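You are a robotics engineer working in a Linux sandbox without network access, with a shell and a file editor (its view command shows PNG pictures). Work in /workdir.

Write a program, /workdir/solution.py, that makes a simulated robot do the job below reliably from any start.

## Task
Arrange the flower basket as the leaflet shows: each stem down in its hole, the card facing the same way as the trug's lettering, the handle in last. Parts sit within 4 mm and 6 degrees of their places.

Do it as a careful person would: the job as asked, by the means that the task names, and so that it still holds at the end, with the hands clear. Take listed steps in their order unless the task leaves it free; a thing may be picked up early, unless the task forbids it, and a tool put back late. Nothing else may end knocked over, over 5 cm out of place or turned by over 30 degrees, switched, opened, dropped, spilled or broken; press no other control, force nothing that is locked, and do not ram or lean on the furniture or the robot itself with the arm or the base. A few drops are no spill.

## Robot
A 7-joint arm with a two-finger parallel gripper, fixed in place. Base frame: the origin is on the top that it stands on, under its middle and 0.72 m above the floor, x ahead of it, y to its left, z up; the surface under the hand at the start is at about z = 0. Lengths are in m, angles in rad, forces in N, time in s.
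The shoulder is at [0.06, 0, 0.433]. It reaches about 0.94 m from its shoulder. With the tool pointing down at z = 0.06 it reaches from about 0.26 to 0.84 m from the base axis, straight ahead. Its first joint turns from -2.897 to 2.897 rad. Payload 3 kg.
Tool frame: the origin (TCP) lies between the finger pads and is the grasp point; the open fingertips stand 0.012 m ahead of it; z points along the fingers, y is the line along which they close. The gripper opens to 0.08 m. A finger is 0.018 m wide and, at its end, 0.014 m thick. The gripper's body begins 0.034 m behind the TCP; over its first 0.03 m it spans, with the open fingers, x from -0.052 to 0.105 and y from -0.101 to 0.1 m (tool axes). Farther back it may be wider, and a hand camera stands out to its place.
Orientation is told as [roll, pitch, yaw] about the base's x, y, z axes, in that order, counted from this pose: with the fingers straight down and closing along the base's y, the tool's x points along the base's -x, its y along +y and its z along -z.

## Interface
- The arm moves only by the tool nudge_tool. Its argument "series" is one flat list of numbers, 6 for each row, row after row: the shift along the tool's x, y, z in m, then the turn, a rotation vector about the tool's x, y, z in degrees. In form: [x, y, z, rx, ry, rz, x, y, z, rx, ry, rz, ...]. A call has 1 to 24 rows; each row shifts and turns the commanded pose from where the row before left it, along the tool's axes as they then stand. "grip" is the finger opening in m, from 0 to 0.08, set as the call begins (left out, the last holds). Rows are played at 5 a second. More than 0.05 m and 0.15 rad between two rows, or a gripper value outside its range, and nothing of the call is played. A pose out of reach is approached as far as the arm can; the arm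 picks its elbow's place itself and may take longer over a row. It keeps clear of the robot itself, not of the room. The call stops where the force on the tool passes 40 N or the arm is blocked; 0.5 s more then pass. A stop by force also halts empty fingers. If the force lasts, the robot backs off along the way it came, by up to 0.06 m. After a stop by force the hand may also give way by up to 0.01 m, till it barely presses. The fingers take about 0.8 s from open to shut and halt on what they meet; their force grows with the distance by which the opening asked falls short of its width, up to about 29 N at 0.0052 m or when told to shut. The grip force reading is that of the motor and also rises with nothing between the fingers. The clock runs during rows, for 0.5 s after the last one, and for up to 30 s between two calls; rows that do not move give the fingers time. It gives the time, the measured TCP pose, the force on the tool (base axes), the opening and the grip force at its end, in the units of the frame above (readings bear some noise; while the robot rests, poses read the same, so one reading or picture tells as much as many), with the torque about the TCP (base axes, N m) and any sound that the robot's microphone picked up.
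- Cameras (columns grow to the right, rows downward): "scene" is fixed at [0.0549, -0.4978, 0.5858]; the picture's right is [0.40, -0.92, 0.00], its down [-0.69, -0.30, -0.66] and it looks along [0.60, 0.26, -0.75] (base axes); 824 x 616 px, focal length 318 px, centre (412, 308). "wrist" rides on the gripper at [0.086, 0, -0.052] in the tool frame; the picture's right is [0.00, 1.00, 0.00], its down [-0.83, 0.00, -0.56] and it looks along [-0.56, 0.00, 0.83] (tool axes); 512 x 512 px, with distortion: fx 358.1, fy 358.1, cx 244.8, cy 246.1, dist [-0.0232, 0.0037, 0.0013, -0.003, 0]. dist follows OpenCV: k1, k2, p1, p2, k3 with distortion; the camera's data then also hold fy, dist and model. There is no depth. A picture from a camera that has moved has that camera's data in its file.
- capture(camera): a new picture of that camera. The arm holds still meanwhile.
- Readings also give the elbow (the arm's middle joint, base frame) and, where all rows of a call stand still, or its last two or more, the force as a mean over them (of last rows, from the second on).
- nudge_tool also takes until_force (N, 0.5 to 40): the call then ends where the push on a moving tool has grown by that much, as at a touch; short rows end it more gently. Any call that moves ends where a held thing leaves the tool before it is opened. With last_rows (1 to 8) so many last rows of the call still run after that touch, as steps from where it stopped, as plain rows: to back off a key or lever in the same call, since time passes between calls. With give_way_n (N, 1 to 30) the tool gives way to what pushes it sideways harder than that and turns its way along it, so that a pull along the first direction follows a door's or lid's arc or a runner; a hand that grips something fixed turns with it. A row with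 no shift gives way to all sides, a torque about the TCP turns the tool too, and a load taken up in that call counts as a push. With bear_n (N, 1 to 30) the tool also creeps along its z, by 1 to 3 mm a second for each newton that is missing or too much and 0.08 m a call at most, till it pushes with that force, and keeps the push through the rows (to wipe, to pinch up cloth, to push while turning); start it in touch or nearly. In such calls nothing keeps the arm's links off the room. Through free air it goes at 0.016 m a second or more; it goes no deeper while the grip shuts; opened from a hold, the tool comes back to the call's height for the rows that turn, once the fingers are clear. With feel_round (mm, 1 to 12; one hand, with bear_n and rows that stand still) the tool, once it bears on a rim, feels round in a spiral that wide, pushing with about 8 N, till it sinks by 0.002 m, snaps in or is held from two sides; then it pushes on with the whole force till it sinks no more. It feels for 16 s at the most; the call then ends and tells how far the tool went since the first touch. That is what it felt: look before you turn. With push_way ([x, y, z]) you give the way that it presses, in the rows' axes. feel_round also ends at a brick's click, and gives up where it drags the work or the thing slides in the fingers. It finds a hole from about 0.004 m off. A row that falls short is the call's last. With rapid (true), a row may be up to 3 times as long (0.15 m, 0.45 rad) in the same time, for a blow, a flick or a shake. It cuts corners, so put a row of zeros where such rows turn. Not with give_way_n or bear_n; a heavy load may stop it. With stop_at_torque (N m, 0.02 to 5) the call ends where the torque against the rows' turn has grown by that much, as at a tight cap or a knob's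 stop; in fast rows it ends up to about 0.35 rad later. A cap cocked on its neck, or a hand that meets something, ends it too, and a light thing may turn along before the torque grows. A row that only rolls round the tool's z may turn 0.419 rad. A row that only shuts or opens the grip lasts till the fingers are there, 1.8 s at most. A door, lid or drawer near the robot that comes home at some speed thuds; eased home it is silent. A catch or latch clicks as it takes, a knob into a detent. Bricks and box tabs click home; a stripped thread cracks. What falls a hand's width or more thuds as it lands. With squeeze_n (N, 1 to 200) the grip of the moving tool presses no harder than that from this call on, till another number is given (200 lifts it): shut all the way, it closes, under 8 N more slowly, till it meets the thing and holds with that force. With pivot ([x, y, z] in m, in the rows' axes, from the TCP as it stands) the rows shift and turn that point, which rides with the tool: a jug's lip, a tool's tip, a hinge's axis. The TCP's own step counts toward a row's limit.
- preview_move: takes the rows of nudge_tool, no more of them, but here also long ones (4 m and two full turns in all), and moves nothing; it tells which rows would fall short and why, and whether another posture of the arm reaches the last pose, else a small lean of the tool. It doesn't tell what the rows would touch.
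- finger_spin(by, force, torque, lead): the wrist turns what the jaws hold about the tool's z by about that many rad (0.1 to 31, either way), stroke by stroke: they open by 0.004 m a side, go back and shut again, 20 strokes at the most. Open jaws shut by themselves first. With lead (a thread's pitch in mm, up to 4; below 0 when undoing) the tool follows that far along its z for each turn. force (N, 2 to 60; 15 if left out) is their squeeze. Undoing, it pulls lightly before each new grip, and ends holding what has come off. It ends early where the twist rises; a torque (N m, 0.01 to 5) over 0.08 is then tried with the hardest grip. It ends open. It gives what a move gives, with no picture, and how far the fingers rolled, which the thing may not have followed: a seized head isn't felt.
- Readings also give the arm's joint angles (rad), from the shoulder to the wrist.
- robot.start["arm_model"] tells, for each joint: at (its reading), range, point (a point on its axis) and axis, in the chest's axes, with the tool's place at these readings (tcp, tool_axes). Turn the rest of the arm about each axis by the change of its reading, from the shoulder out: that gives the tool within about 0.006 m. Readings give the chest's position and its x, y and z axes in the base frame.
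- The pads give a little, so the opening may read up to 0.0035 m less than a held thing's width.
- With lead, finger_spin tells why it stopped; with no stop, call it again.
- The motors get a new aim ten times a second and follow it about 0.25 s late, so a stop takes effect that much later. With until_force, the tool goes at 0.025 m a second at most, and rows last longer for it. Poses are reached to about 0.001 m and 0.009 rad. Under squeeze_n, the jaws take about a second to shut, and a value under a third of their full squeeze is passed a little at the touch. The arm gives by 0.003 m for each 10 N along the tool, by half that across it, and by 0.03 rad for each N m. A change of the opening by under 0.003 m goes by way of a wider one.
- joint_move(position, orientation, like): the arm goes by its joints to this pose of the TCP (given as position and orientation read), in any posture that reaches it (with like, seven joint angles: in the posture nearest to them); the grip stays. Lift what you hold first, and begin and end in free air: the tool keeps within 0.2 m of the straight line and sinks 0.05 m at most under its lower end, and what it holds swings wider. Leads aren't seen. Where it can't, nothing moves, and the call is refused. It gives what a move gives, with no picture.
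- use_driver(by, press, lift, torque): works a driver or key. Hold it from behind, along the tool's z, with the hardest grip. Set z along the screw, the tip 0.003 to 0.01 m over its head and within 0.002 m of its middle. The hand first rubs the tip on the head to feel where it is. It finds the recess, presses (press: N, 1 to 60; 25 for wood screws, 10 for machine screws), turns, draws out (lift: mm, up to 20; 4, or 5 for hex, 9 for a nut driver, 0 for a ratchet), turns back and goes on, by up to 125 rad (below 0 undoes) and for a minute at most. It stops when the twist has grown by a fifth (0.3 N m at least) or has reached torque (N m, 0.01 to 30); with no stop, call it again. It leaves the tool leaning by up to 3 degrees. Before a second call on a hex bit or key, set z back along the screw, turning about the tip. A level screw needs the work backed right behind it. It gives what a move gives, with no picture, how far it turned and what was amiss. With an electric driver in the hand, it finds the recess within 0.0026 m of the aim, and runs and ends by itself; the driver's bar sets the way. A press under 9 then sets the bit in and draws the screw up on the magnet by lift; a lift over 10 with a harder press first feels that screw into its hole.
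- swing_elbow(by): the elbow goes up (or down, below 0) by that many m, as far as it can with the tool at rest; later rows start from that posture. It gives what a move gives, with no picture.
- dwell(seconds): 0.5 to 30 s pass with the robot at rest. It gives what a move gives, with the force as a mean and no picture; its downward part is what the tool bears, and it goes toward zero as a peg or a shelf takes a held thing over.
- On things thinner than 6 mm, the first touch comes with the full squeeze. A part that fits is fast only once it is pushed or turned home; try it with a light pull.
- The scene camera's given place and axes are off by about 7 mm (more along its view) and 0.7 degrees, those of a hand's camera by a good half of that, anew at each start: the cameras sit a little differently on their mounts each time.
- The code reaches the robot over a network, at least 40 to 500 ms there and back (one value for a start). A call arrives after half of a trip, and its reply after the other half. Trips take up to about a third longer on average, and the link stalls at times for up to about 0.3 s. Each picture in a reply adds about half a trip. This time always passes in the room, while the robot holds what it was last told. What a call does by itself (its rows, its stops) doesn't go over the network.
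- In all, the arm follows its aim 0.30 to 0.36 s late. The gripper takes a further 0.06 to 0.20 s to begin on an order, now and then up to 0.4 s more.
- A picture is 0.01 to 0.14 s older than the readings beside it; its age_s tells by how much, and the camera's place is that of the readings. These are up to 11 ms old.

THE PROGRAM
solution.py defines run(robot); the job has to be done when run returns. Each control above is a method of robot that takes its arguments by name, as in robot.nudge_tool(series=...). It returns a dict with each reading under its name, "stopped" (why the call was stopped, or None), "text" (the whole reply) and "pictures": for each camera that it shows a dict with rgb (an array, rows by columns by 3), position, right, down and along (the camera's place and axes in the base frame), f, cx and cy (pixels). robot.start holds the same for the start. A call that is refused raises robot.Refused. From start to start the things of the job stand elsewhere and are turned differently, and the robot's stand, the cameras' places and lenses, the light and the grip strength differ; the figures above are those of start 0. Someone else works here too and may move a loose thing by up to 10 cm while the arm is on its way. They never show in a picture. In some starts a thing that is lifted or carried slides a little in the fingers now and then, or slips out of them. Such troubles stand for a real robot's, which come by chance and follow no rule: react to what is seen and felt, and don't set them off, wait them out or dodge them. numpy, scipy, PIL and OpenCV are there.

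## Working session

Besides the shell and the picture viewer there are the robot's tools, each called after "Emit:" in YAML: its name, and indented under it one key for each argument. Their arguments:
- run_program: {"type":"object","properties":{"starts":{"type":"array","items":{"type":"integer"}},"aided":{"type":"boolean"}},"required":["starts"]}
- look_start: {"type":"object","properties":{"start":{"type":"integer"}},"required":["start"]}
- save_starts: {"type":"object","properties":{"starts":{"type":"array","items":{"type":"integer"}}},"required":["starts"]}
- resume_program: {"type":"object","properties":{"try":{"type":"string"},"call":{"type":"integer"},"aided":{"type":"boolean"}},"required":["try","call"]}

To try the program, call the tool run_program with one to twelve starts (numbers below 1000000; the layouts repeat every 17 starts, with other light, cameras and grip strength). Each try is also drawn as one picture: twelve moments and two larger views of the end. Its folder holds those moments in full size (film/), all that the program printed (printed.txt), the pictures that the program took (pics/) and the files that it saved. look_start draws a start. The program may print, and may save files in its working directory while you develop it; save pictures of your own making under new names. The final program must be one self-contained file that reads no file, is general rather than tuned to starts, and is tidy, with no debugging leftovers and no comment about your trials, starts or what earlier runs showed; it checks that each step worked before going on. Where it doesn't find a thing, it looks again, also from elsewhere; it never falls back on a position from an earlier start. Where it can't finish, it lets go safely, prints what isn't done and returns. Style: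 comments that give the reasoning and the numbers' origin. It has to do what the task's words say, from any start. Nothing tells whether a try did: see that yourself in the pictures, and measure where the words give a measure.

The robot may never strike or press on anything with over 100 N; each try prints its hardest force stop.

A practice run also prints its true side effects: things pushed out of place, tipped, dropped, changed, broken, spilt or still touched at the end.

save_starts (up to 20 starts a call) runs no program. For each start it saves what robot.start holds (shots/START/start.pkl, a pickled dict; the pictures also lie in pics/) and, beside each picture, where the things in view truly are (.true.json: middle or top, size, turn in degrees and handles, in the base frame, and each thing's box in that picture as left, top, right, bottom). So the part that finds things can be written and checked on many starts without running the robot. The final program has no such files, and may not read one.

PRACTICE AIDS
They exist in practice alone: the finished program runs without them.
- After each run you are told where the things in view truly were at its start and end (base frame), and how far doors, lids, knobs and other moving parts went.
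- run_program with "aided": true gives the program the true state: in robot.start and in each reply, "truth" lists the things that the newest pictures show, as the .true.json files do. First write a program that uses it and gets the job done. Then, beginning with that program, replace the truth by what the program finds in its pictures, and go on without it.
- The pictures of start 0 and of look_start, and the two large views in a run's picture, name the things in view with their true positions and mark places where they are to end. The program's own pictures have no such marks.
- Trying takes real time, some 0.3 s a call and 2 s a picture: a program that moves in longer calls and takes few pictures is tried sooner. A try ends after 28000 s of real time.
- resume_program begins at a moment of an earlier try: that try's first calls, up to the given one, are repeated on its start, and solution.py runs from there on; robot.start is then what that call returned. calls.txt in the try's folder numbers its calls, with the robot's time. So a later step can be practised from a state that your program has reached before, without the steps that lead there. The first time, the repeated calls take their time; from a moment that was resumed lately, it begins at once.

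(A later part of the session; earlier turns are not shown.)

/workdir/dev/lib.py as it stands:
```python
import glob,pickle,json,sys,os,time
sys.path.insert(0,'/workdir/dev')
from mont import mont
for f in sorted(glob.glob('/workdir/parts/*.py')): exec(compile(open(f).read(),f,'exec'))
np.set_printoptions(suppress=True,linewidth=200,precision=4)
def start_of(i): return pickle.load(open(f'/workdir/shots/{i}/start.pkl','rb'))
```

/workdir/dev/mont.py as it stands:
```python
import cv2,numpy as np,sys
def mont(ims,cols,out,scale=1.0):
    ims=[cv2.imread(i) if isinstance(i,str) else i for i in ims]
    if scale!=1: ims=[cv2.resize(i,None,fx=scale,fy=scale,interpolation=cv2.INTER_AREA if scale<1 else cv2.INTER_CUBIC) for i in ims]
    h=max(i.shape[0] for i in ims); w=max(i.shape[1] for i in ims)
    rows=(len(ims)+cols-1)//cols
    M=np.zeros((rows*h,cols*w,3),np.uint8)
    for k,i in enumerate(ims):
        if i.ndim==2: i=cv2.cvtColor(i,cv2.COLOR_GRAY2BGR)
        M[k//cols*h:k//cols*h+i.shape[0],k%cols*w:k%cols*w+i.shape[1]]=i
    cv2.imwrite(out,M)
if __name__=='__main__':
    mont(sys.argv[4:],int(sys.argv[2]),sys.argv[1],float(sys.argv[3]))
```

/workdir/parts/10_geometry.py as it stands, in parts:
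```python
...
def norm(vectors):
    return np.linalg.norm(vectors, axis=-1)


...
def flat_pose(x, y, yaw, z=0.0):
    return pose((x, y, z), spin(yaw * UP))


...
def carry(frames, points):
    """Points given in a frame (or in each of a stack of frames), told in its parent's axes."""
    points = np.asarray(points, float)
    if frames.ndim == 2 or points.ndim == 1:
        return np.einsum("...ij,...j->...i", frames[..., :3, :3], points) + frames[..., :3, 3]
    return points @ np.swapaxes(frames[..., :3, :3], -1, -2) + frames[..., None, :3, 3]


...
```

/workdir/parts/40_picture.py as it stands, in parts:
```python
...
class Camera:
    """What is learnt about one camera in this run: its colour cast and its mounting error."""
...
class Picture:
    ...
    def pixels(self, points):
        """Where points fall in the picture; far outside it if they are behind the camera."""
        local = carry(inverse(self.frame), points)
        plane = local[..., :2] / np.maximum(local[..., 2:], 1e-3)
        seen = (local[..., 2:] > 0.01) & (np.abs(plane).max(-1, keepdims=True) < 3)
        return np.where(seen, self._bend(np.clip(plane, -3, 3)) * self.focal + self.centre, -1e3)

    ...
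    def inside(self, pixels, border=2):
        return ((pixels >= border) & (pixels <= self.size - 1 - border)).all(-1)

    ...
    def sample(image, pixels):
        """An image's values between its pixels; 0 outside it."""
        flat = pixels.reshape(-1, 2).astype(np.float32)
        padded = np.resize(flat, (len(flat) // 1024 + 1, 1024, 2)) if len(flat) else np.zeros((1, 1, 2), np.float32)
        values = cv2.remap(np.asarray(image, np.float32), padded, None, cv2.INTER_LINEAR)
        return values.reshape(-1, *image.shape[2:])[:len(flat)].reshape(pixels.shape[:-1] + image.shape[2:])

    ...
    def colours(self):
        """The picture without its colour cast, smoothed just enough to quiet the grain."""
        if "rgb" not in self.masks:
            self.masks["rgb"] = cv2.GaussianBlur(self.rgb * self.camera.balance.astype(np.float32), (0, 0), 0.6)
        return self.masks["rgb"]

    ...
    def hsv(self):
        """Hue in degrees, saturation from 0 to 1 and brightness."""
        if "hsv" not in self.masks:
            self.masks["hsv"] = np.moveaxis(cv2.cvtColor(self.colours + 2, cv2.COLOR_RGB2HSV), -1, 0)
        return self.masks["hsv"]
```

```bash
cd /workdir; grep -v '^need' runs/008_start6/log.txt | cut -c1-150; grep -c None runs/008_start*/log.txt; grep -h '^[a-z ]* None' runs/008_start*/log.txt; python3 dev/mont.py tmp/m.png 6 0.5 $(ls runs/008_start6/pics/*wrist.png)
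```

```text
0 [0.59 0.12 0.  ] (array([0.37 , 0.12 , 0.402]), array([ 0.517, -0.258, -0.244,  2.58 , -0.005,  0.895,  0.337])) None 0.58
1 [ 0.34 -0.18  0.  ] (array([ 0.282, -0.082,  0.447]), array([ 0.204, -0.466, -0.426,  2.644, -0.361,  1.407,  0.206])) None 0.57
2 [0.66 0.19 0.  ] (array([0.561, 0.246, 0.446]), array([ 0.319, -0.012,  0.012,  2.384,  0.827,  0.497,  1.264])) None 0.89
3 [ 0.3 -0.2  0. ] (array([0.429, 0.022, 0.474]), array([-0.11 , -0.494, -0.099,  2.585,  0.084,  1.227,  1.536])) None 0.59
trug (np.float64(0.9897287426312708), array([ 0.215, -0.063,  0.257,  2.738, -0.368,  0.922,  1.152])) None 0.51
trug (np.float64(0.999995498590007), array([-0.145,  0.204, -0.108,  2.44 ,  0.272,  1.08 ,  0.188])) None 0.49
trug (np.float64(0.9523333084162102), array([-0.061,  0.124, -0.045,  2.569, -0.281,  0.775, -1.377])) None 0.9
trug (np.float64(0.9815895021953391), array([-0.161,  0.038, -0.141,  2.688,  0.119,  0.764, -0.878])) None 0.51
trug (np.float64(0.9816119475632884), array([-0.099,  0.021,  0.063,  2.723,  0.279,  0.578,  1.48 ])) None 0.82
brick (np.float64(0.9607330938007111), array([-0.166,  0.171,  0.138,  2.618,  1.723, -0.072,  1.466])) None 0.51
brick (np.float64(0.9983787084530258), array([-0.522,  0.154, -0.431,  2.684,  1.4  ,  1.124,  0.705])) None 1.5
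handle (np.float64(0.8066931434580025), array([-1.187, -0.363, -0.072,  2.714, -0.157,  1.199, -0.574])) None 0.87
handle (np.float64(0.8552352607530417), array([-0.88 ,  0.07 ,  0.646,  2.672, -0.583,  1.445,  0.597])) None 0.44
red chenille rose (np.float64(0.9986694761365272), array([ 0.717,  0.597, -0.126,  1.85 ,  0.321,  0.838,  1.658])) None 0.84
red chenille rose (np.float64(0.9987691215866141), array([ 0.241,  0.48 ,  0.269,  2.075, -0.23 ,  0.749, -0.747])) None 0.82
pink chenille rose (np.float64(0.9735136541569873), array([ 0.024,  0.007,  0.086,  2.758,  0.023,  0.796, -0.356])) None 0.54
pink chenille rose (np.float64(0.992101306210903), array([0.045, 0.068, 0.185, 2.524, 0.272, 0.977, 1.339])) None 0.86
runs/008_start0/log.txt:23
runs/008_start4/log.txt:25
runs/008_start6/log.txt:17
```

View /workdir/tmp/m.png

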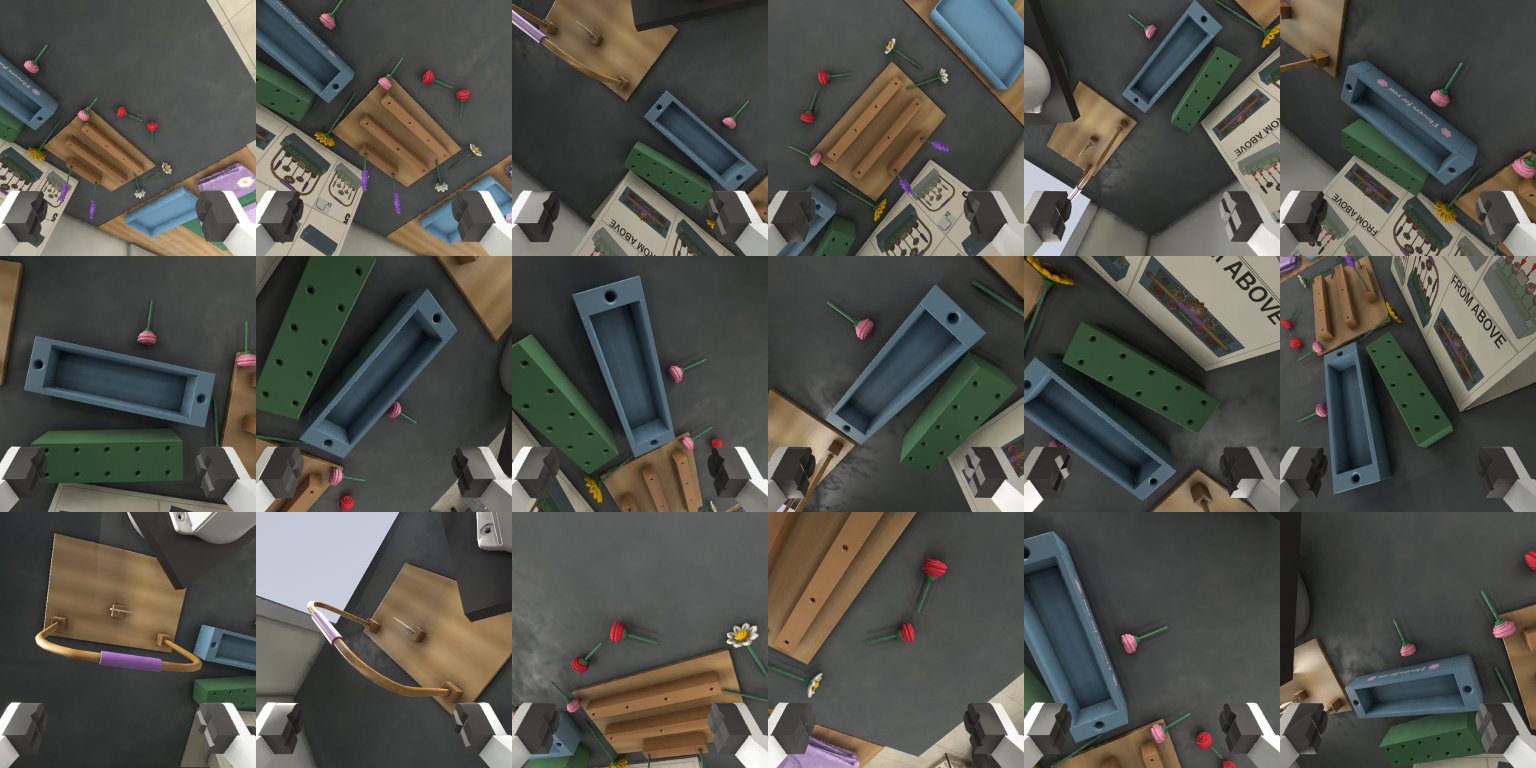

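Emit:
run_program:
  starts: [1,2,3,5,7,8,9,10,12,14,15]
  aided: true

```text
start 1: the program ran to its end; ended at 190 s after 89 calls; force stops 0; side effects: none; picture: runs/009_start1/film.png
truly, at the start (base frame, m): blue wooden trug middle [0.363, 0.003, 0.025], turned -51.0 degrees; green foam brick middle [0.619, -0.2, 0.037], turned 107.0 degrees; red chenille rose middle [0.196, 0.021, 0.015], turned -34.0 degrees; red chenille rose middle [0.317, 0.316, 0.01], turned 13.0 degrees; pink chenille rose middle [0.301, -0.043, 0.015], turned 89.0 degrees; pink chenille rose middle [0.206, 0.442, 0.015], turned -111.0 degrees; white chenille daisy middle [0.39, 0.206, 0.012], turned -170.0 degrees; white chenille daisy middle [0.203, 0.114, 0.016], turned -50.0 degrees; chenille lavender sprig middle [0.196, 0.346, 0.081], turned -45.0 degrees; chenille lavender sprig middle [0.266, 0.273, 0.081], turned -45.0 degrees; chenille sunflower middle [0.124, 0.398, 0.019], turned -156.0 degrees; greeting card pick middle [0.688, -0.155, 0.045], turned -74.0 degrees; cane handle middle [0.733, -0.142, 0.109], turned -74.0 degrees; flower board middle [0.179, 0.257, 0.017], turned -45.0 degrees; basket leaflet middle [0.5, 0.302, 0.133], turned -45.0 degrees
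truly, at the end (base frame, m): blue wooden trug middle [0.363, 0.003, 0.025], turned -51.0 degrees; green foam brick middle [0.619, -0.2, 0.037], turned 107.0 degrees; red chenille rose middle [0.196, 0.021, 0.015], turned -34.0 degrees; red chenille rose middle [0.317, 0.316, 0.01], turned 13.0 degrees; pink chenille rose middle [0.301, -0.043, 0.015], turned 89.0 degrees; pink chenille rose middle [0.206, 0.442, 0.015], turned -111.0 degrees; white chenille daisy middle [0.39, 0.206, 0.012], turned -170.0 degrees; white chenille daisy middle [0.203, 0.114, 0.016], turned -50.0 degrees; chenille lavender sprig middle [0.196, 0.346, 0.081], turned -45.0 degrees; chenille lavender sprig middle [0.266, 0.273, 0.081], turned -45.0 degrees; chenille sunflower middle [0.124, 0.398, 0.019], turned -156.0 degrees; greeting card pick middle [0.688, -0.155, 0.045], turned -74.0 degrees; cane handle middle [0.733, -0.142, 0.109], turned -74.0 degrees; flower board middle [0.179, 0.257, 0.017], turned -45.0 degrees; basket leaflet middle [0.5, 0.302, 0.133], turned -45.0 degrees

start 2: the program ran to its end; ended at 129 s after 45 calls; force stops 0; side effects: none; picture: runs/009_start2/film.png
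truly, at the start (base frame, m): blue wooden trug middle [0.33, 0.143, 0.025], turned -87.0 degrees; green foam brick middle [0.263, -0.148, 0.037], turned -94.0 degrees; red chenille rose middle [0.431, 0.48, 0.015], turned 149.0 degrees; red chenille rose middle [0.43, 0.172, 0.015], turned -48.0 degrees; pink chenille rose middle [0.315, 0.683, 0.036], turned 37.0 degrees; pink chenille rose middle [0.437, 0.382, 0.015], turned -174.0 degrees; white chenille daisy middle [0.283, 0.649, 0.011], turned 178.0 degrees; white chenille daisy middle [0.193, 0.16, 0.012], turned 171.0 degrees; chenille lavender sprig middle [0.378, 0.499, 0.081], turned -92.0 degrees; chenille lavender sprig middle [0.374, 0.398, 0.081], turned -92.0 degrees; chenille sunflower middle [0.398, 0.567, 0.019], turned 123.0 degrees; greeting card pick middle [0.341, -0.154, 0.045], turned -94.0 degrees; cane handle middle [0.388, -0.157, 0.109], turned -94.0 degrees; handle board middle [0.318, -0.152, 0.018], turned -94.0 degrees; basket leaflet middle [0.568, 0.26, 0.133], turned -90.0 degrees
truly, at the end (base frame, m): blue wooden trug middle [0.33, 0.143, 0.025], turned -87.0 degrees; green foam brick middle [0.263, -0.148, 0.037], turned -94.0 degrees; red chenille rose middle [0.431, 0.48, 0.015], turned 149.0 degrees; red chenille rose middle [0.43, 0.172, 0.015], turned -48.0 degrees; pink chenille rose middle [0.315, 0.683, 0.036], turned 37.0 degrees; pink chenille rose middle [0.437, 0.382, 0.015], turned -174.0 degrees; white chenille daisy middle [0.283, 0.649, 0.011], turned 178.0 degrees; white chenille daisy middle [0.193, 0.16, 0.012], turned 171.0 degrees; chenille lavender sprig middle [0.378, 0.499, 0.081], turned -92.0 degrees; chenille lavender sprig middle [0.374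, 0.398, 0.081], turned -92.0 degrees; chenille sunflower middle [0.398, 0.567, 0.019], turned 123.0 degrees; greeting card pick middle [0.341, -0.154, 0.045], turned -94.0 degrees; cane handle middle [0.388, -0.157, 0.109], turned -94.0 degrees; flower board middle [0.302, 0.45, 0.017], turned -92.0 degrees; basket leaflet middle [0.568, 0.26, 0.133], turned -90.0 degrees

start 3: the program ran to its end; ended at 137 s after 63 calls; force stops 0; side effects: none; picture: runs/009_start3/film.png
truly, at the start (base frame, m): blue wooden trug middle [0.225, 0.383, 0.025], turned 1.0 degrees; green foam brick middle [0.281, -0.063, 0.037], turned 115.0 degrees; red chenille rose middle [0.254, 0.49, 0.015], turned 53.0 degrees; red chenille rose middle [0.141, 0.818, 0.015], turned 175.0 degrees; pink chenille rose middle [0.394, 0.478, 0.015], turned 128.0 degrees; pink chenille rose middle [0.194, 0.711, 0.023], turned 66.0 degrees; white chenille daisy middle [0.168, 0.474, 0.012], turned -136.0 degrees; white chenille daisy middle [0.175, 0.292, 0.017], turned 15.0 degrees; chenille lavender sprig middle [0.388, 0.707, 0.081], turned -91.0 degrees; chenille lavender sprig middle [0.384, 0.606, 0.081], turned -91.0 degrees; chenille sunflower middle [0.205, 0.573, 0.019], turned -25.0 degrees; greeting card pick middle [0.329, 0.019, 0.045], turned -71.0 degrees; cane handle middle [0.373, 0.034, 0.109], turned -71.0 degrees
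truly, at the end (base frame, m): blue wooden trug middle [0.225, 0.383, 0.025], turned 1.0 degrees; green foam brick middle [0.281, -0.063, 0.037], turned 115.0 degrees; red chenille rose middle [0.254, 0.49, 0.015], turned 53.0 degrees; red chenille rose middle [0.141, 0.818, 0.015], turned 175.0 degrees; pink chenille rose middle [0.394, 0.478, 0.015], turned 128.0 degrees; pink chenille rose middle [0.194, 0.711, 0.023], turned 66.0 degrees; white chenille daisy middle [0.168, 0.474, 0.012], turned -136.0 degrees; chenille lavender sprig middle [0.388, 0.707, 0.081], turned -91.0 degrees; chenille lavender sprig middle [0.384, 0.606, 0.081], turned -91.0 degrees; chenille sunflower middle [0.205, 0.573, 0.019], turned -25.0 degrees; greeting card pick middle [0.329, 0.019, 0.045], turned -71.0 degrees; cane handle middle [0.373, 0.034, 0.109], turned -71.0 degrees; flower board middle [0.312, 0.658, 0.017], turned -91.0 degrees; basket leaflet middle [0.556, 0.41, 0.133], turned -87.0 degrees

start 5: the program ran to its end; ended at 91 s after 44 calls; force stops 0; side effects: none; picture: runs/009_start5/film.png
truly, at the start (base frame, m): blue wooden trug middle [0.12, 0.366, 0.025], turned 175.0 degrees; green foam brick middle [0.279, 0.043, 0.037], turned -71.0 degrees; red chenille rose middle [0.259, 0.546, 0.023], turned -180.0 degrees; red chenille rose middle [0.195, 0.286, 0.015], turned 40.0 degrees; pink chenille rose middle [0.352, 0.458, 0.015], turned 44.0 degrees; pink chenille rose middle [0.322, 0.282, 0.015], turned -68.0 degrees; white chenille daisy middle [0.198, 0.711, 0.015], turned -148.0 degrees; white chenille daisy middle [0.167, 0.594, 0.016], turned -113.0 degrees; chenille lavender sprig middle [0.377, 0.657, 0.081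], turned -98.0 degrees; chenille lavender sprig middle [0.362, 0.557, 0.081], turned -98.0 degrees; chenille sunflower middle [0.416, 0.743, 0.019], turned -82.0 degrees; greeting card pick middle [0.353, 0.068, 0.045], turned -71.0 degrees; cane handle middle [0.397, 0.084, 0.109], turned -71.0 degrees; handle board middle [0.331, 0.061, 0.018], turned -71.0 degrees; basket leaflet middle [0.565, 0.473, 0.133], turned -87.0 degrees
truly, at the end (base frame, m): blue wooden trug middle [0.12, 0.366, 0.025], turned 175.0 degrees; green foam brick middle [0.279, 0.043, 0.037], turned -71.0 degrees; red chenille rose middle [0.259, 0.546, 0.023], turned -180.0 degrees; red chenille rose middle [0.195, 0.286, 0.015], turned 40.0 degrees; pink chenille rose middle [0.352, 0.458, 0.015], turned 44.0 degrees; white chenille daisy middle [0.198, 0.711, 0.015], turned -148.0 degrees; white chenille daisy middle [0.167, 0.594, 0.016], turned -113.0 degrees; chenille lavender sprig middle [0.377, 0.657, 0.081], turned -98.0 degrees; chenille sunflower middle [0.416, 0.743, 0.019], turned -82.0 degrees; flower board middle [0.296, 0.616, 0.017], turned -98.0 degrees; basket leaflet middle [0.565, 0.473, 0.133], turned -87.0 degrees; blue tray middle [0.378, 1.06, 0.018], turned -90.0 degrees

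start 7: the program ran to its end; ended at 94 s after 51 calls; force stops 0; side effects: none; picture: runs/009_start7/film.png
truly, at the start (base frame, m): blue wooden trug middle [0.392, 0.15, 0.025], turned 78.0 degrees; green foam brick middle [0.271, -0.216, 0.037], turned 65.0 degrees; red chenille rose middle [0.248, 0.536, 0.023], turned -1.0 degrees; red chenille rose middle [0.163, 0.524, 0.015], turned 40.0 degrees; pink chenille rose middle [0.212, 0.339, 0.015], turned 49.0 degrees; pink chenille rose middle [0.183, 0.134, 0.015], turned -42.0 degrees; white chenille daisy middle [0.195, 0.414, 0.011], turned -51.0 degrees; white chenille daisy middle [0.264, 0.193, 0.012], turned -30.0 degrees; chenille lavender sprig middle [0.408, 0.535, 0.081], turned -86.0 degrees; chenille lavender sprig middle [0.413, 0.434, 0.081], turned -86.0 degrees; chenille sunflower middle [0.293, 0.442, 0.036], turned -54.0 degrees; greeting card pick middle [0.352, -0.18, 0.045], turned -104.0 degrees; cane handle middle [0.398, -0.191, 0.109], turned -104.0 degrees; basket leaflet middle [0.568, 0.26, 0.133], turned -90.0 degrees
truly, at the end (base frame, m): blue wooden trug middle [0.392, 0.15, 0.025], turned 78.0 degrees; red chenille rose middle [0.248, 0.536, 0.023], turned -1.0 degrees; red chenille rose middle [0.163, 0.524, 0.015], turned 40.0 degrees; pink chenille rose middle [0.212, 0.339, 0.015], turned 49.0 degrees; pink chenille rose middle [0.183, 0.134, 0.015], turned -42.0 degrees; white chenille daisy middle [0.195, 0.414, 0.011], turned -51.0 degrees; white chenille daisy middle [0.264, 0.193, 0.012], turned -30.0 degrees; chenille lavender sprig middle [0.408, 0.535, 0.081], turned -86.0 degrees; chenille lavender sprig middle [0.413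, 0.434, 0.081], turned -86.0 degrees; chenille sunflower middle [0.293, 0.442, 0.036], turned -54.0 degrees; basket leaflet middle [0.568, 0.26, 0.133], turned -90.0 degrees; flower board middle [0.336, 0.48, 0.017], turned -86.0 degrees

start 8: the program ran to its end; ended at 100 s after 52 calls; force stops 0; side effects: none; picture: runs/009_start8/film.png
truly, at the start (base frame, m): blue wooden trug middle [0.355, 0.256, 0.025], turned -83.0 degrees; green foam brick middle [0.349, -0.098, 0.037], turned 92.0 degrees; red chenille rose middle [0.148, 0.636, 0.015], turned -1.0 degrees; red chenille rose middle [0.36, 0.73, 0.015], turned 119.0 degrees; pink chenille rose middle [0.214, 0.717, 0.015], turned -129.0 degrees; pink chenille rose middle [0.201, 0.388, 0.015], turned 102.0 degrees; white chenille daisy middle [0.35, 0.583, 0.06], turned 6.0 degrees; white chenille daisy middle [0.225, 0.314, 0.012], turned 160.0 degrees; chenille lavender sprig middle [0.385, 0.607, 0.08], turned -90.0 degrees; chenille lavender sprig middle [0.382, 0.505, 0.081], turned -90.0 degrees; chenille sunflower middle [0.417, 0.436, 0.03], turned -90.0 degrees; greeting card pick middle [0.425, -0.085, 0.045], turned -102.0 degrees; cane handle middle [0.471, -0.095, 0.109], turned -102.0 degrees; basket leaflet middle [0.573, 0.35, 0.133], turned -91.0 degrees; flower board middle [0.308, 0.555, 0.017], turned -90.0 degrees
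truly, at the end (base frame, m): blue wooden trug middle [0.355, 0.256, 0.025], turned -83.0 degrees; green foam brick middle [0.349, -0.098, 0.037], turned 92.0 degrees; red chenille rose middle [0.148, 0.636, 0.015], turned -1.0 degrees; red chenille rose middle [0.36, 0.73, 0.015], turned 119.0 degrees; pink chenille rose middle [0.214, 0.717, 0.015], turned -129.0 degrees; pink chenille rose middle [0.201, 0.388, 0.015], turned 102.0 degrees; white chenille daisy middle [0.35, 0.583, 0.06], turned 6.0 degrees; white chenille daisy middle [0.225, 0.314, 0.012], turned 160.0 degrees; chenille lavender sprig middle [0.385, 0.607, 0.08], turned -90.0 degrees; chenille lavender sprig middle [0.382, 0.505, 0.081], turned -90.0 degrees; chenille sunflower middle [0.417, 0.436, 0.03], turned -90.0 degrees; greeting card pick middle [0.425, -0.085, 0.045], turned -102.0 degrees; cane handle middle [0.471, -0.095, 0.109], turned -102.0 degrees; basket leaflet middle [0.573, 0.35, 0.133], turned -91.0 degrees; flower board middle [0.308, 0.555, 0.017], turned -90.0 degrees

start 9: the program ran to its end; ended at 154 s after 76 calls; force stops 0; side effects: none; picture: runs/009_start9/film.png
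truly, at the start (base frame, m): blue wooden trug middle [0.373, 0.046, 0.025], turned -132.0 degrees; green foam brick middle [0.139, -0.245, 0.037], turned 33.0 degrees; red chenille rose middle [0.576, 0.115, 0.023], turned -169.0 degrees; red chenille rose middle [0.33, 0.238, 0.015], turned 178.0 degrees; pink chenille rose middle [0.769, 0.32, 0.023], turned -112.0 degrees; pink chenille rose middle [0.508, 0.268, 0.044], turned 39.0 degrees; white chenille daisy middle [0.781, 0.179, 0.012], turned 34.0 degrees; white chenille daisy middle [0.523, 0.389, 0.016], turned -135.0 degrees; chenille lavender sprig middle [0.699, 0.252, 0.081], turned -134.0 degrees; chenille lavender sprig middle [0.628, 0.181, 0.081], turned -134.0 degrees; chenille sunflower middle [0.345, 0.309, 0.015], turned 125.0 degrees; greeting card pick middle [0.214, -0.275, 0.045], turned -147.0 degrees; cane handle middle [0.239, -0.315, 0.109], turned -147.0 degrees; basket leaflet middle [0.612, -0.114, 0.133], turned -135.0 degrees; handle board middle [0.201, -0.256, 0.018], turned -147.0 degrees
truly, at the end (base frame, m): blue wooden trug middle [0.373, 0.046, 0.025], turned -132.0 degrees; pink chenille rose middle [0.769, 0.32, 0.023], turned -112.0 degrees; pink chenille rose middle [0.508, 0.268, 0.044], turned 39.0 degrees; white chenille daisy middle [0.523, 0.389, 0.016], turned -135.0 degrees; chenille sunflower middle [0.345, 0.309, 0.015], turned 125.0 degrees; flower board middle [0.61, 0.268, 0.017], turned -134.0 degrees; folded lilac baby t-shirt middle [0.761, 0.666, 0.03], turned -134.0 degrees

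start 10: the program ran to its end; ended at 90 s after 49 calls; force stops 0; side effects: none; picture: runs/009_start10/film.png
truly, at the start (base frame, m): blue wooden trug middle [0.502, 0.269, 0.025], turned -103.0 degrees; green foam brick middle [0.778, 0.284, 0.037], turned -12.0 degrees; red chenille rose middle [0.285, 0.424, 0.023], turned -1.0 degrees; red chenille rose middle [0.264, 0.371, 0.023], turned 27.0 degrees; pink chenille rose middle [0.386, 0.177, 0.015], turned 99.0 degrees; pink chenille rose middle [0.335, 0.389, 0.015], turned -146.0 degrees; white chenille daisy middle [0.267, 0.183, 0.012], turned 119.0 degrees; white chenille daisy middle [0.025, 0.27, 0.016], turned -86.0 degrees; chenille lavender sprig middle [0.094, 0.383, 0.081], turned 0.0 degrees; chenille lavender sprig middle [0.195, 0.382, 0.081], turned 0.0 degrees; chenille sunflower middle [-0.026, 0.339, 0.019], turned -151.0 degrees; greeting card pick middle [0.777, 0.376, 0.045], turned 13.0 degrees; cane handle middle [0.766, 0.422, 0.109], turned 13.0 degrees; basket leaflet middle [0.34, 0.568, 0.133], turned 0.0 degrees; flower board middle [0.145, 0.308, 0.017], turned 0.0 degrees
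truly, at the end (base frame, m): blue wooden trug middle [0.502, 0.269, 0.025], turned -103.0 degrees; green foam brick middle [0.778, 0.284, 0.037], turned -12.0 degrees; red chenille rose middle [0.285, 0.424, 0.023], turned -1.0 degrees; red chenille rose middle [0.264, 0.371, 0.023], turned 27.0 degrees; pink chenille rose middle [0.386, 0.177, 0.015], turned 99.0 degrees; pink chenille rose middle [0.335, 0.389, 0.015], turned -146.0 degrees; white chenille daisy middle [0.267, 0.183, 0.012], turned 119.0 degrees; white chenille daisy middle [0.025, 0.27, 0.016], turned -86.0 degrees; chenille lavender sprig middle [0.094, 0.383, 0.081], turned 0.0 degrees; chenille lavender sprig middle [0.195, 0.382, 0.081], turned 0.0 degrees; chenille sunflower middle [-0.026, 0.339, 0.019], turned -151.0 degrees; greeting card pick middle [0.777, 0.376, 0.045], turned 13.0 degrees; cane handle middle [0.766, 0.422, 0.109], turned 13.0 degrees; flower board middle [0.145, 0.308, 0.017], turned 0.0 degrees; blue tray middle [-0.26, 0.378, 0.018], turned 0.0 degrees; folded lilac baby t-shirt middle [-0.259, 0.117, 0.03], turned 1.0 degrees

start 12: the program ran to its end; ended at 195 s after 83 calls; force stops 0; side effects: none; picture: runs/009_start12/film.png
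truly, at the start (base frame, m): blue wooden trug middle [0.329, 0.039, 0.025], turned -90.0 degrees; green foam brick middle [0.439, -0.305, 0.029], turned 82.0 degrees; red chenille rose middle [0.367, 0.524, 0.023], turned 40.0 degrees; red chenille rose middle [0.425, 0.247, 0.015], turned 36.0 degrees; pink chenille rose middle [0.243, 0.525, 0.023], turned -1.0 degrees; pink chenille rose middle [0.212, 0.029, 0.015], turned 126.0 degrees; white chenille daisy middle [0.142, 0.481, 0.012], turned -63.0 degrees; white chenille daisy middle [0.184, 0.229, 0.016], turned -26.0 degrees; chenille lavender sprig middle [0.373, 0.416, 0.081], turned -91.0 degrees; chenille lavender sprig middle [0.37, 0.314, 0.081], turned -91.0 degrees; chenille sunflower middle [0.256, 0.45, 0.036], turned -56.0 degrees; greeting card pick middle [0.254, -0.272, 0.045], turned -79.0 degrees; cane handle middle [0.3, -0.263, 0.109], turned -79.0 degrees; flower board middle [0.297, 0.365, 0.017], turned -91.0 degrees; basket leaflet middle [0.554, 0.167, 0.133], turned -91.0 degrees
truly, at the end (base frame, m): blue wooden trug middle [0.329, 0.039, 0.025], turned -90.0 degrees; green foam brick middle [0.439, -0.305, 0.029], turned 82.0 degrees; red chenille rose middle [0.367, 0.524, 0.023], turned 40.0 degrees; red chenille rose middle [0.425, 0.247, 0.015], turned 36.0 degrees; pink chenille rose middle [0.243, 0.525, 0.023], turned -1.0 degrees; pink chenille rose middle [0.212, 0.029, 0.015], turned 126.0 degrees; white chenille daisy middle [0.142, 0.481, 0.012], turned -63.0 degrees; white chenille daisy middle [0.184, 0.229, 0.016], turned -26.0 degrees; chenille lavender sprig middle [0.373, 0.416, 0.081], turned -91.0 degrees; chenille lavender sprig middle [0.37, 0.314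, 0.081], turned -91.0 degrees; chenille sunflower middle [0.256, 0.45, 0.036], turned -56.0 degrees; greeting card pick middle [0.254, -0.272, 0.045], turned -79.0 degrees; cane handle middle [0.3, -0.263, 0.109], turned -79.0 degrees; flower board middle [0.297, 0.365, 0.017], turned -91.0 degrees; basket leaflet middle [0.554, 0.167, 0.133], turned -91.0 degrees

start 14: the program ran to its end; ended at 127 s after 74 calls; force stops 0; side effects: none; picture: runs/009_start14/film.png
truly, at the start (base frame, m): blue wooden trug middle [0.362, -0.019, 0.025], turned 138.0 degrees; green foam brick middle [0.21, -0.259, 0.037], turned -139.0 degrees; red chenille rose middle [0.592, 0.044, 0.023], turned -107.0 degrees; red chenille rose middle [0.691, 0.358, 0.015], turned 173.0 degrees; pink chenille rose middle [0.764, 0.268, 0.01], turned 15.0 degrees; pink chenille rose middle [0.537, -0.018, 0.015], turned -28.0 degrees; white chenille daisy middle [0.432, 0.098, 0.012], turned -148.0 degrees; white chenille daisy middle [0.766, 0.143, 0.016], turned -2.0 degrees; chenille lavender sprig middle [0.697, 0.149, 0.081], turned -136.0 degrees; chenille lavender sprig middle [0.623, 0.08, 0.081], turned -136.0 degrees; chenille sunflower middle [0.614, 0.161, 0.079], turned -136.0 degrees; greeting card pick middle [0.261, -0.317, 0.045], turned -139.0 degrees; cane handle middle [0.292, -0.353, 0.109], turned -139.0 degrees; flower board middle [0.608, 0.167, 0.017], turned -136.0 degrees
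truly, at the end (base frame, m): blue wooden trug middle [0.362, -0.019, 0.025], turned 138.0 degrees; green foam brick middle [0.21, -0.259, 0.037], turned -139.0 degrees; red chenille rose middle [0.592, 0.044, 0.023], turned -107.0 degrees; red chenille rose middle [0.691, 0.358, 0.015], turned 173.0 degrees; pink chenille rose middle [0.764, 0.268, 0.01], turned 15.0 degrees; pink chenille rose middle [0.537, -0.018, 0.015], turned -28.0 degrees; white chenille daisy middle [0.432, 0.098, 0.012], turned -148.0 degrees; white chenille daisy middle [0.766, 0.143, 0.016], turned -2.0 degrees; chenille lavender sprig middle [0.697, 0.149, 0.081], turned -136.0 degrees; chenille lavender sprig middle [0.623, 0.08, 0.081], turned -136.0 degrees; chenille sunflower middle [0.614, 0.161, 0.079], turned -136.0 degrees; greeting card pick middle [0.261, -0.317, 0.045], turned -139.0 degrees; cane handle middle [0.292, -0.353, 0.109], turned -139.0 degrees; flower board middle [0.608, 0.167, 0.017], turned -136.0 degrees; basket leaflet middle [0.645, -0.152, 0.133], turned -136.0 degrees

start 15: the program ran to its end; ended at 87 s after 48 calls; force stops 0; side effects: none; picture: runs/009_start15/film.png
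truly, at the start (base frame, m): blue wooden trug middle [0.308, 0.36, 0.025], turned -90.0 degrees; green foam brick middle [0.27, 0.028, 0.037], turned 105.0 degrees; red chenille rose middle [0.171, 0.515, 0.015], turned 95.0 degrees; red chenille rose middle [0.218, 0.721, 0.028], turned 9.0 degrees; pink chenille rose middle [0.38, 0.424, 0.015], turned -19.0 degrees; pink chenille rose middle [0.47, 0.703, 0.01], turned -11.0 degrees; white chenille daisy middle [0.158, 0.622, 0.011], turned 29.0 degrees; white chenille daisy middle [0.235, 0.219, 0.012], turned 179.0 degrees; chenille lavender sprig middle [0.383, 0.706, 0.081], turned -90.0 degrees; chenille lavender sprig middle [0.381, 0.605, 0.081], turned -90.0 degrees; chenille sunflower middle [0.268, 0.75, 0.019], turned -172.0 degrees; greeting card pick middle [0.385, 0.043, 0.045], turned -82.0 degrees; cane handle middle [0.432, 0.049, 0.109], turned -82.0 degrees; basket leaflet middle [0.542, 0.434, 0.133], turned -92.0 degrees; handle board middle [0.363, 0.039, 0.018], turned -82.0 degrees
truly, at the end (base frame, m): blue wooden trug middle [0.308, 0.36, 0.025], turned -90.0 degrees; green foam brick middle [0.27, 0.028, 0.037], turned 105.0 degrees; red chenille rose middle [0.171, 0.515, 0.015], turned 95.0 degrees; red chenille rose middle [0.218, 0.721, 0.028], turned 9.0 degrees; pink chenille rose middle [0.47, 0.703, 0.01], turned -11.0 degrees; white chenille daisy middle [0.158, 0.622, 0.011], turned 29.0 degrees; white chenille daisy middle [0.235, 0.219, 0.012], turned 179.0 degrees; chenille lavender sprig middle [0.383, 0.706, 0.081], turned -90.0 degrees; chenille lavender sprig middle [0.381, 0.605, 0.081], turned -90.0 degrees; chenille sunflower middle [0.268, 0.75, 0.019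], turned -172.0 degrees; flower board middle [0.308, 0.655, 0.017], turned -90.0 degrees; folded lilac baby t-shirt middle [0.117, 1.059, 0.03], turned -89.0 degrees; folded lilac baby t-shirt middle [0.12, 1.063, 0.01], turned -91.0 degrees; blue tray middle [0.378, 1.06, 0.018], turned -90.0 degrees
```

```bash
cd /workdir; cat >> dev/lib.py <<'E'
DATA={int(d.split('start')[1].split('/')[0]):d for d in sorted(glob.glob('/workdir/runs/00[89]_start*/data.pkl'))}
def load(i):
    S=pickle.load(open(DATA[i],'rb')); w=Camera('wrist'); sc=Camera('scene'); pics=[]; T=[]
    for s in S:
        s['data']['rgb']=cv2.imdecode(s['data']['rgb'],1)
        if s['cam']=='wrist':
            p=Picture(s['data'],w); p.tool=s['tool']; p.width=s['width']; p.tag=s['tag']; p.joints=s['joints']; pics.append(p)
        for t in s['truth']:
            if not any(t['name']==u['name'] and norm(np.subtract(t['centre'],u['centre']))<0.004 for u in T): T.append(t)
    return pics,T
def tframe(T,name):
    t=[t for t in T if name in t['name']][0]; return flat_pose(*t['centre'][:2],np.radians(t['yaw']),t['foot_top_z'][0])
def bgr(p): return np.ascontiguousarray(p.rgb[...,::-1])
def crop(im,c,r,z=1):
    M=np.array([[z,0,r*z-c[0]*z],[0,z,r*z-c[1]*z]],float); return cv2.warpAffine(im,M,(int(2*r*z),int(2*r*z)),flags=cv2.INTER_CUBIC)
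E
python3 - <<'E'
exec(open('/workdir/dev/lib.py').read())
ims=[]
for i in (0,1,9,10,12,14,2):
    pics,T=load(i)
    print(i,pics[0].camera.balance,[p.tag[:1] for p in pics].count('s'),len(pics))
    seen=set()
    for p in pics:
        if 'chenille' in p.tag and p.tag not in seen:
            seen.add(p.tag); ims.append(crop(bgr(p),(245,246),110,1))
mont(ims[:24],6,'/workdir/tmp/m.png',1.15)
E
```

```text
0 [1.05   1.     0.9574] 9 20
1 [1.057  1.     0.9811] 12 29
9 [1.0149 1.     0.9908] 12 29
10 [1.035  1.     0.9817] 4 19
12 [1.0526 1.     1.0141] 8 27
14 [1.0833 1.     0.9659] 12 29
2 [1.0435 1.     1.    ] 5 18
```

View /workdir/tmp/m.png

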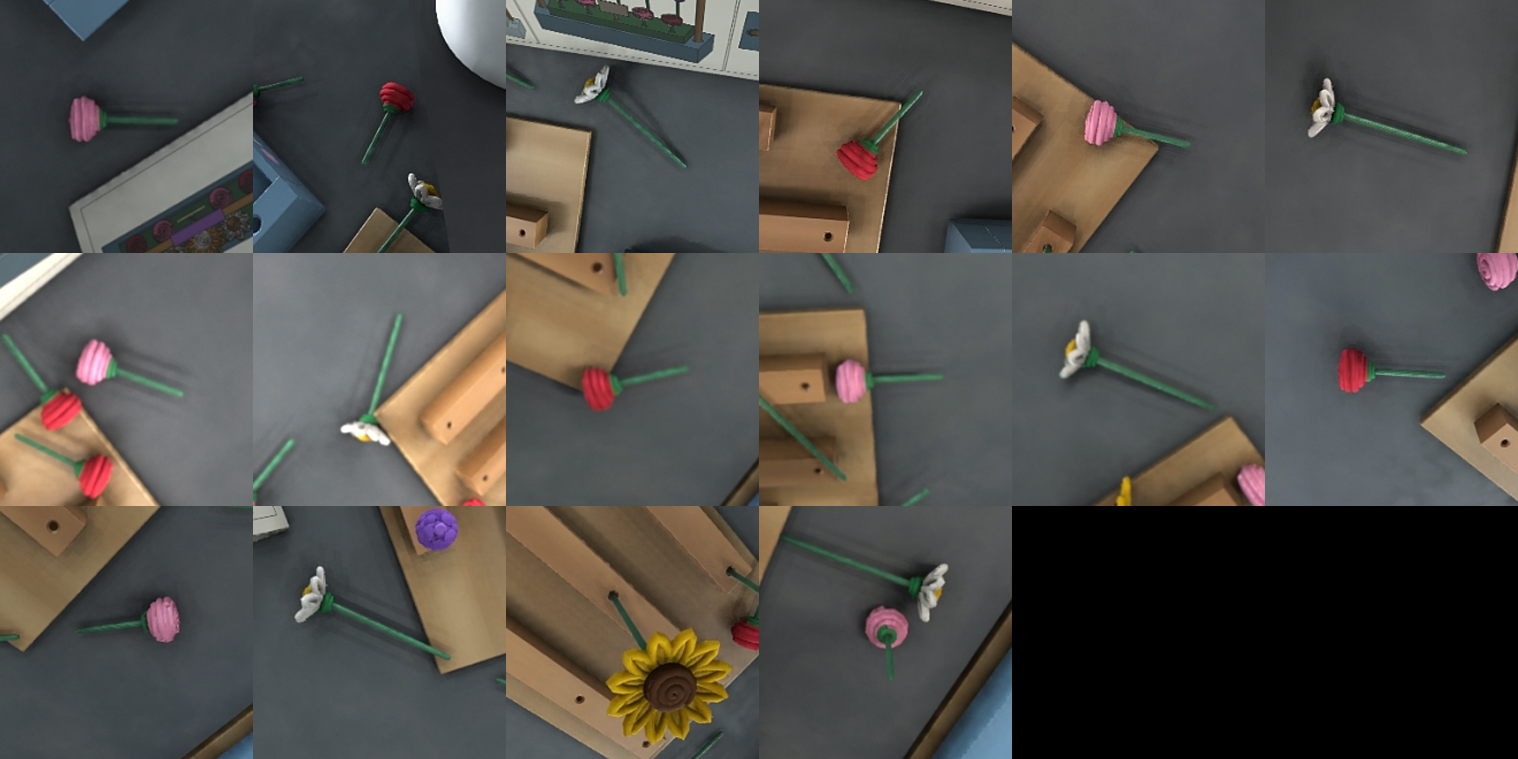

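```bash
cd /workdir; python3 - <<'E'
exec(open('/workdir/dev/lib.py').read())
H=np.zeros((100,360)); C=np.zeros((100,360,3))
rows=[]
for i in DATA:
    pics,T=load(i)
    st={}
    for p in pics:
        h,s,v=p.hsv
        if p.tag!='survey':
            m=v>25
            idx=(np.clip(s[m]*100,0,99).astype(int),h[m].astype(int)%360)
            np.add.at(H,idx,1); np.add.at(C,idx,p.colours[m])
        def add(k,pts):
            px=p.pixels(pts); ok=p.inside(px,10)&(px[:,1]<335)
            if ok.any(): st.setdefault(k,[]).append(np.stack([p.sample(l,px[ok]) for l in p.hsv],1))
        g=np.random.rand(60,3)*2-1
        if p.tag=='trug': add('trug',carry(tframe(T,'trug'),g*(0.11,0.025,0.015)+(0,0,0.03)))
        if p.tag=='brick': add('brick',carry(tframe(T,'brick'),g*(0.09,0.02,0.015)+(0,0,0.03)))
        if p.tag=='handle':
            add('card',carry(tframe(T,'card'),g*(0.014,0.0,0.006)+(0,0,0.061))); add('grip',carry(tframe(T,'cane'),g*(0.02,0.0,0.0)+(0,0,0.195)))
        if p.tag=='survey': add('leaf',carry(tframe(T,'leaflet'),(g[:,:1]*(0.2,0,0)+(g[:,1:2]+1)/2*(0,0.134,0.265))+(0,-0.0965,0)))
    tv=np.median([np.median(p.hsv[2]) for p in pics if p.tag in('trug',)])
    print(i,'med',int(tv),' '.join('%s %d/%.2f/%d'%(k,*np.median(np.concatenate(x),0)) for k,x in st.items()))
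im=C/np.maximum(H,1)[...,None]; im=im/np.maximum(im.max(-1,keepdims=True),1)*255*np.clip(np.log10(H+1)/4,0,1)[...,None]**1.5
im=cv2.resize(im[::-1,:,::-1].astype(np.uint8),None,fx=3,fy=4,interpolation=cv2.INTER_NEAREST)
for x in range(0,360,30): cv2.putText(im,str(x),(3*x,12),0,0.4,(255,255,255))
for y in range(0,100,10): cv2.putText(im,str(y),(0,399-4*y),0,0.4,(255,255,255))
cv2.imwrite('/workdir/tmp/m.png',im)
E
```

```text
0 med 67 leaf 75/0.13/108 trug 205/0.39/61 brick 132/0.36/74 card 38/0.21/117
4 med 70 leaf 36/0.13/188 trug 205/0.35/73 brick 126/0.34/70 card 34/0.25/121 grip 281/0.39/124
6 med 70 leaf 36/0.15/108 trug 206/0.34/74 brick 124/0.33/77 card 32/0.20/176 grip 282/0.28/228
1 med 79 leaf 40/0.09/141 trug 206/0.38/79 brick 132/0.35/78 card 51/0.17/117
10 med 120 leaf 35/0.12/256 trug 206/0.33/111 brick 124/0.31/110 card 37/0.19/244 grip 283/0.39/208
12 med 80 leaf 32/0.07/148 trug 207/0.33/90 brick 123/0.31/86 card 31/0.25/165 grip 278/0.38/167
14 med 72 leaf 34/0.13/168 trug 205/0.35/75 brick 124/0.32/74 card 31/0.41/98 grip 282/0.38/113
15 med 69 leaf 36/0.16/104 trug 205/0.35/72 brick 124/0.33/61 card 36/0.21/127 grip 284/0.28/144
2 med 66 trug 206/0.32/82 brick 124/0.32/76 card 29/0.18/127 grip 275/0.18/82
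3 med 76 leaf 37/0.12/140 trug 206/0.35/81 brick 124/0.32/82 card 36/0.17/200 grip 280/0.31/207
5 med 90 leaf 35/0.13/206 trug 206/0.36/93 brick 125/0.32/101 card 31/0.44/132 grip 283/0.29/150
7 med 70 leaf 39/0.11/141 trug 206/0.33/70 brick 127/0.33/71 card 39/0.16/116 grip 278/0.41/146
8 med 69 leaf 35/0.15/160 trug 205/0.34/79 brick 126/0.33/78 card 38/0.21/129 grip 281/0.36/136
9 med 76 leaf 51/0.13/116 trug 205/0.34/78 brick 126/0.32/89 card 37/0.17/190 grip 281/0.41/179
```

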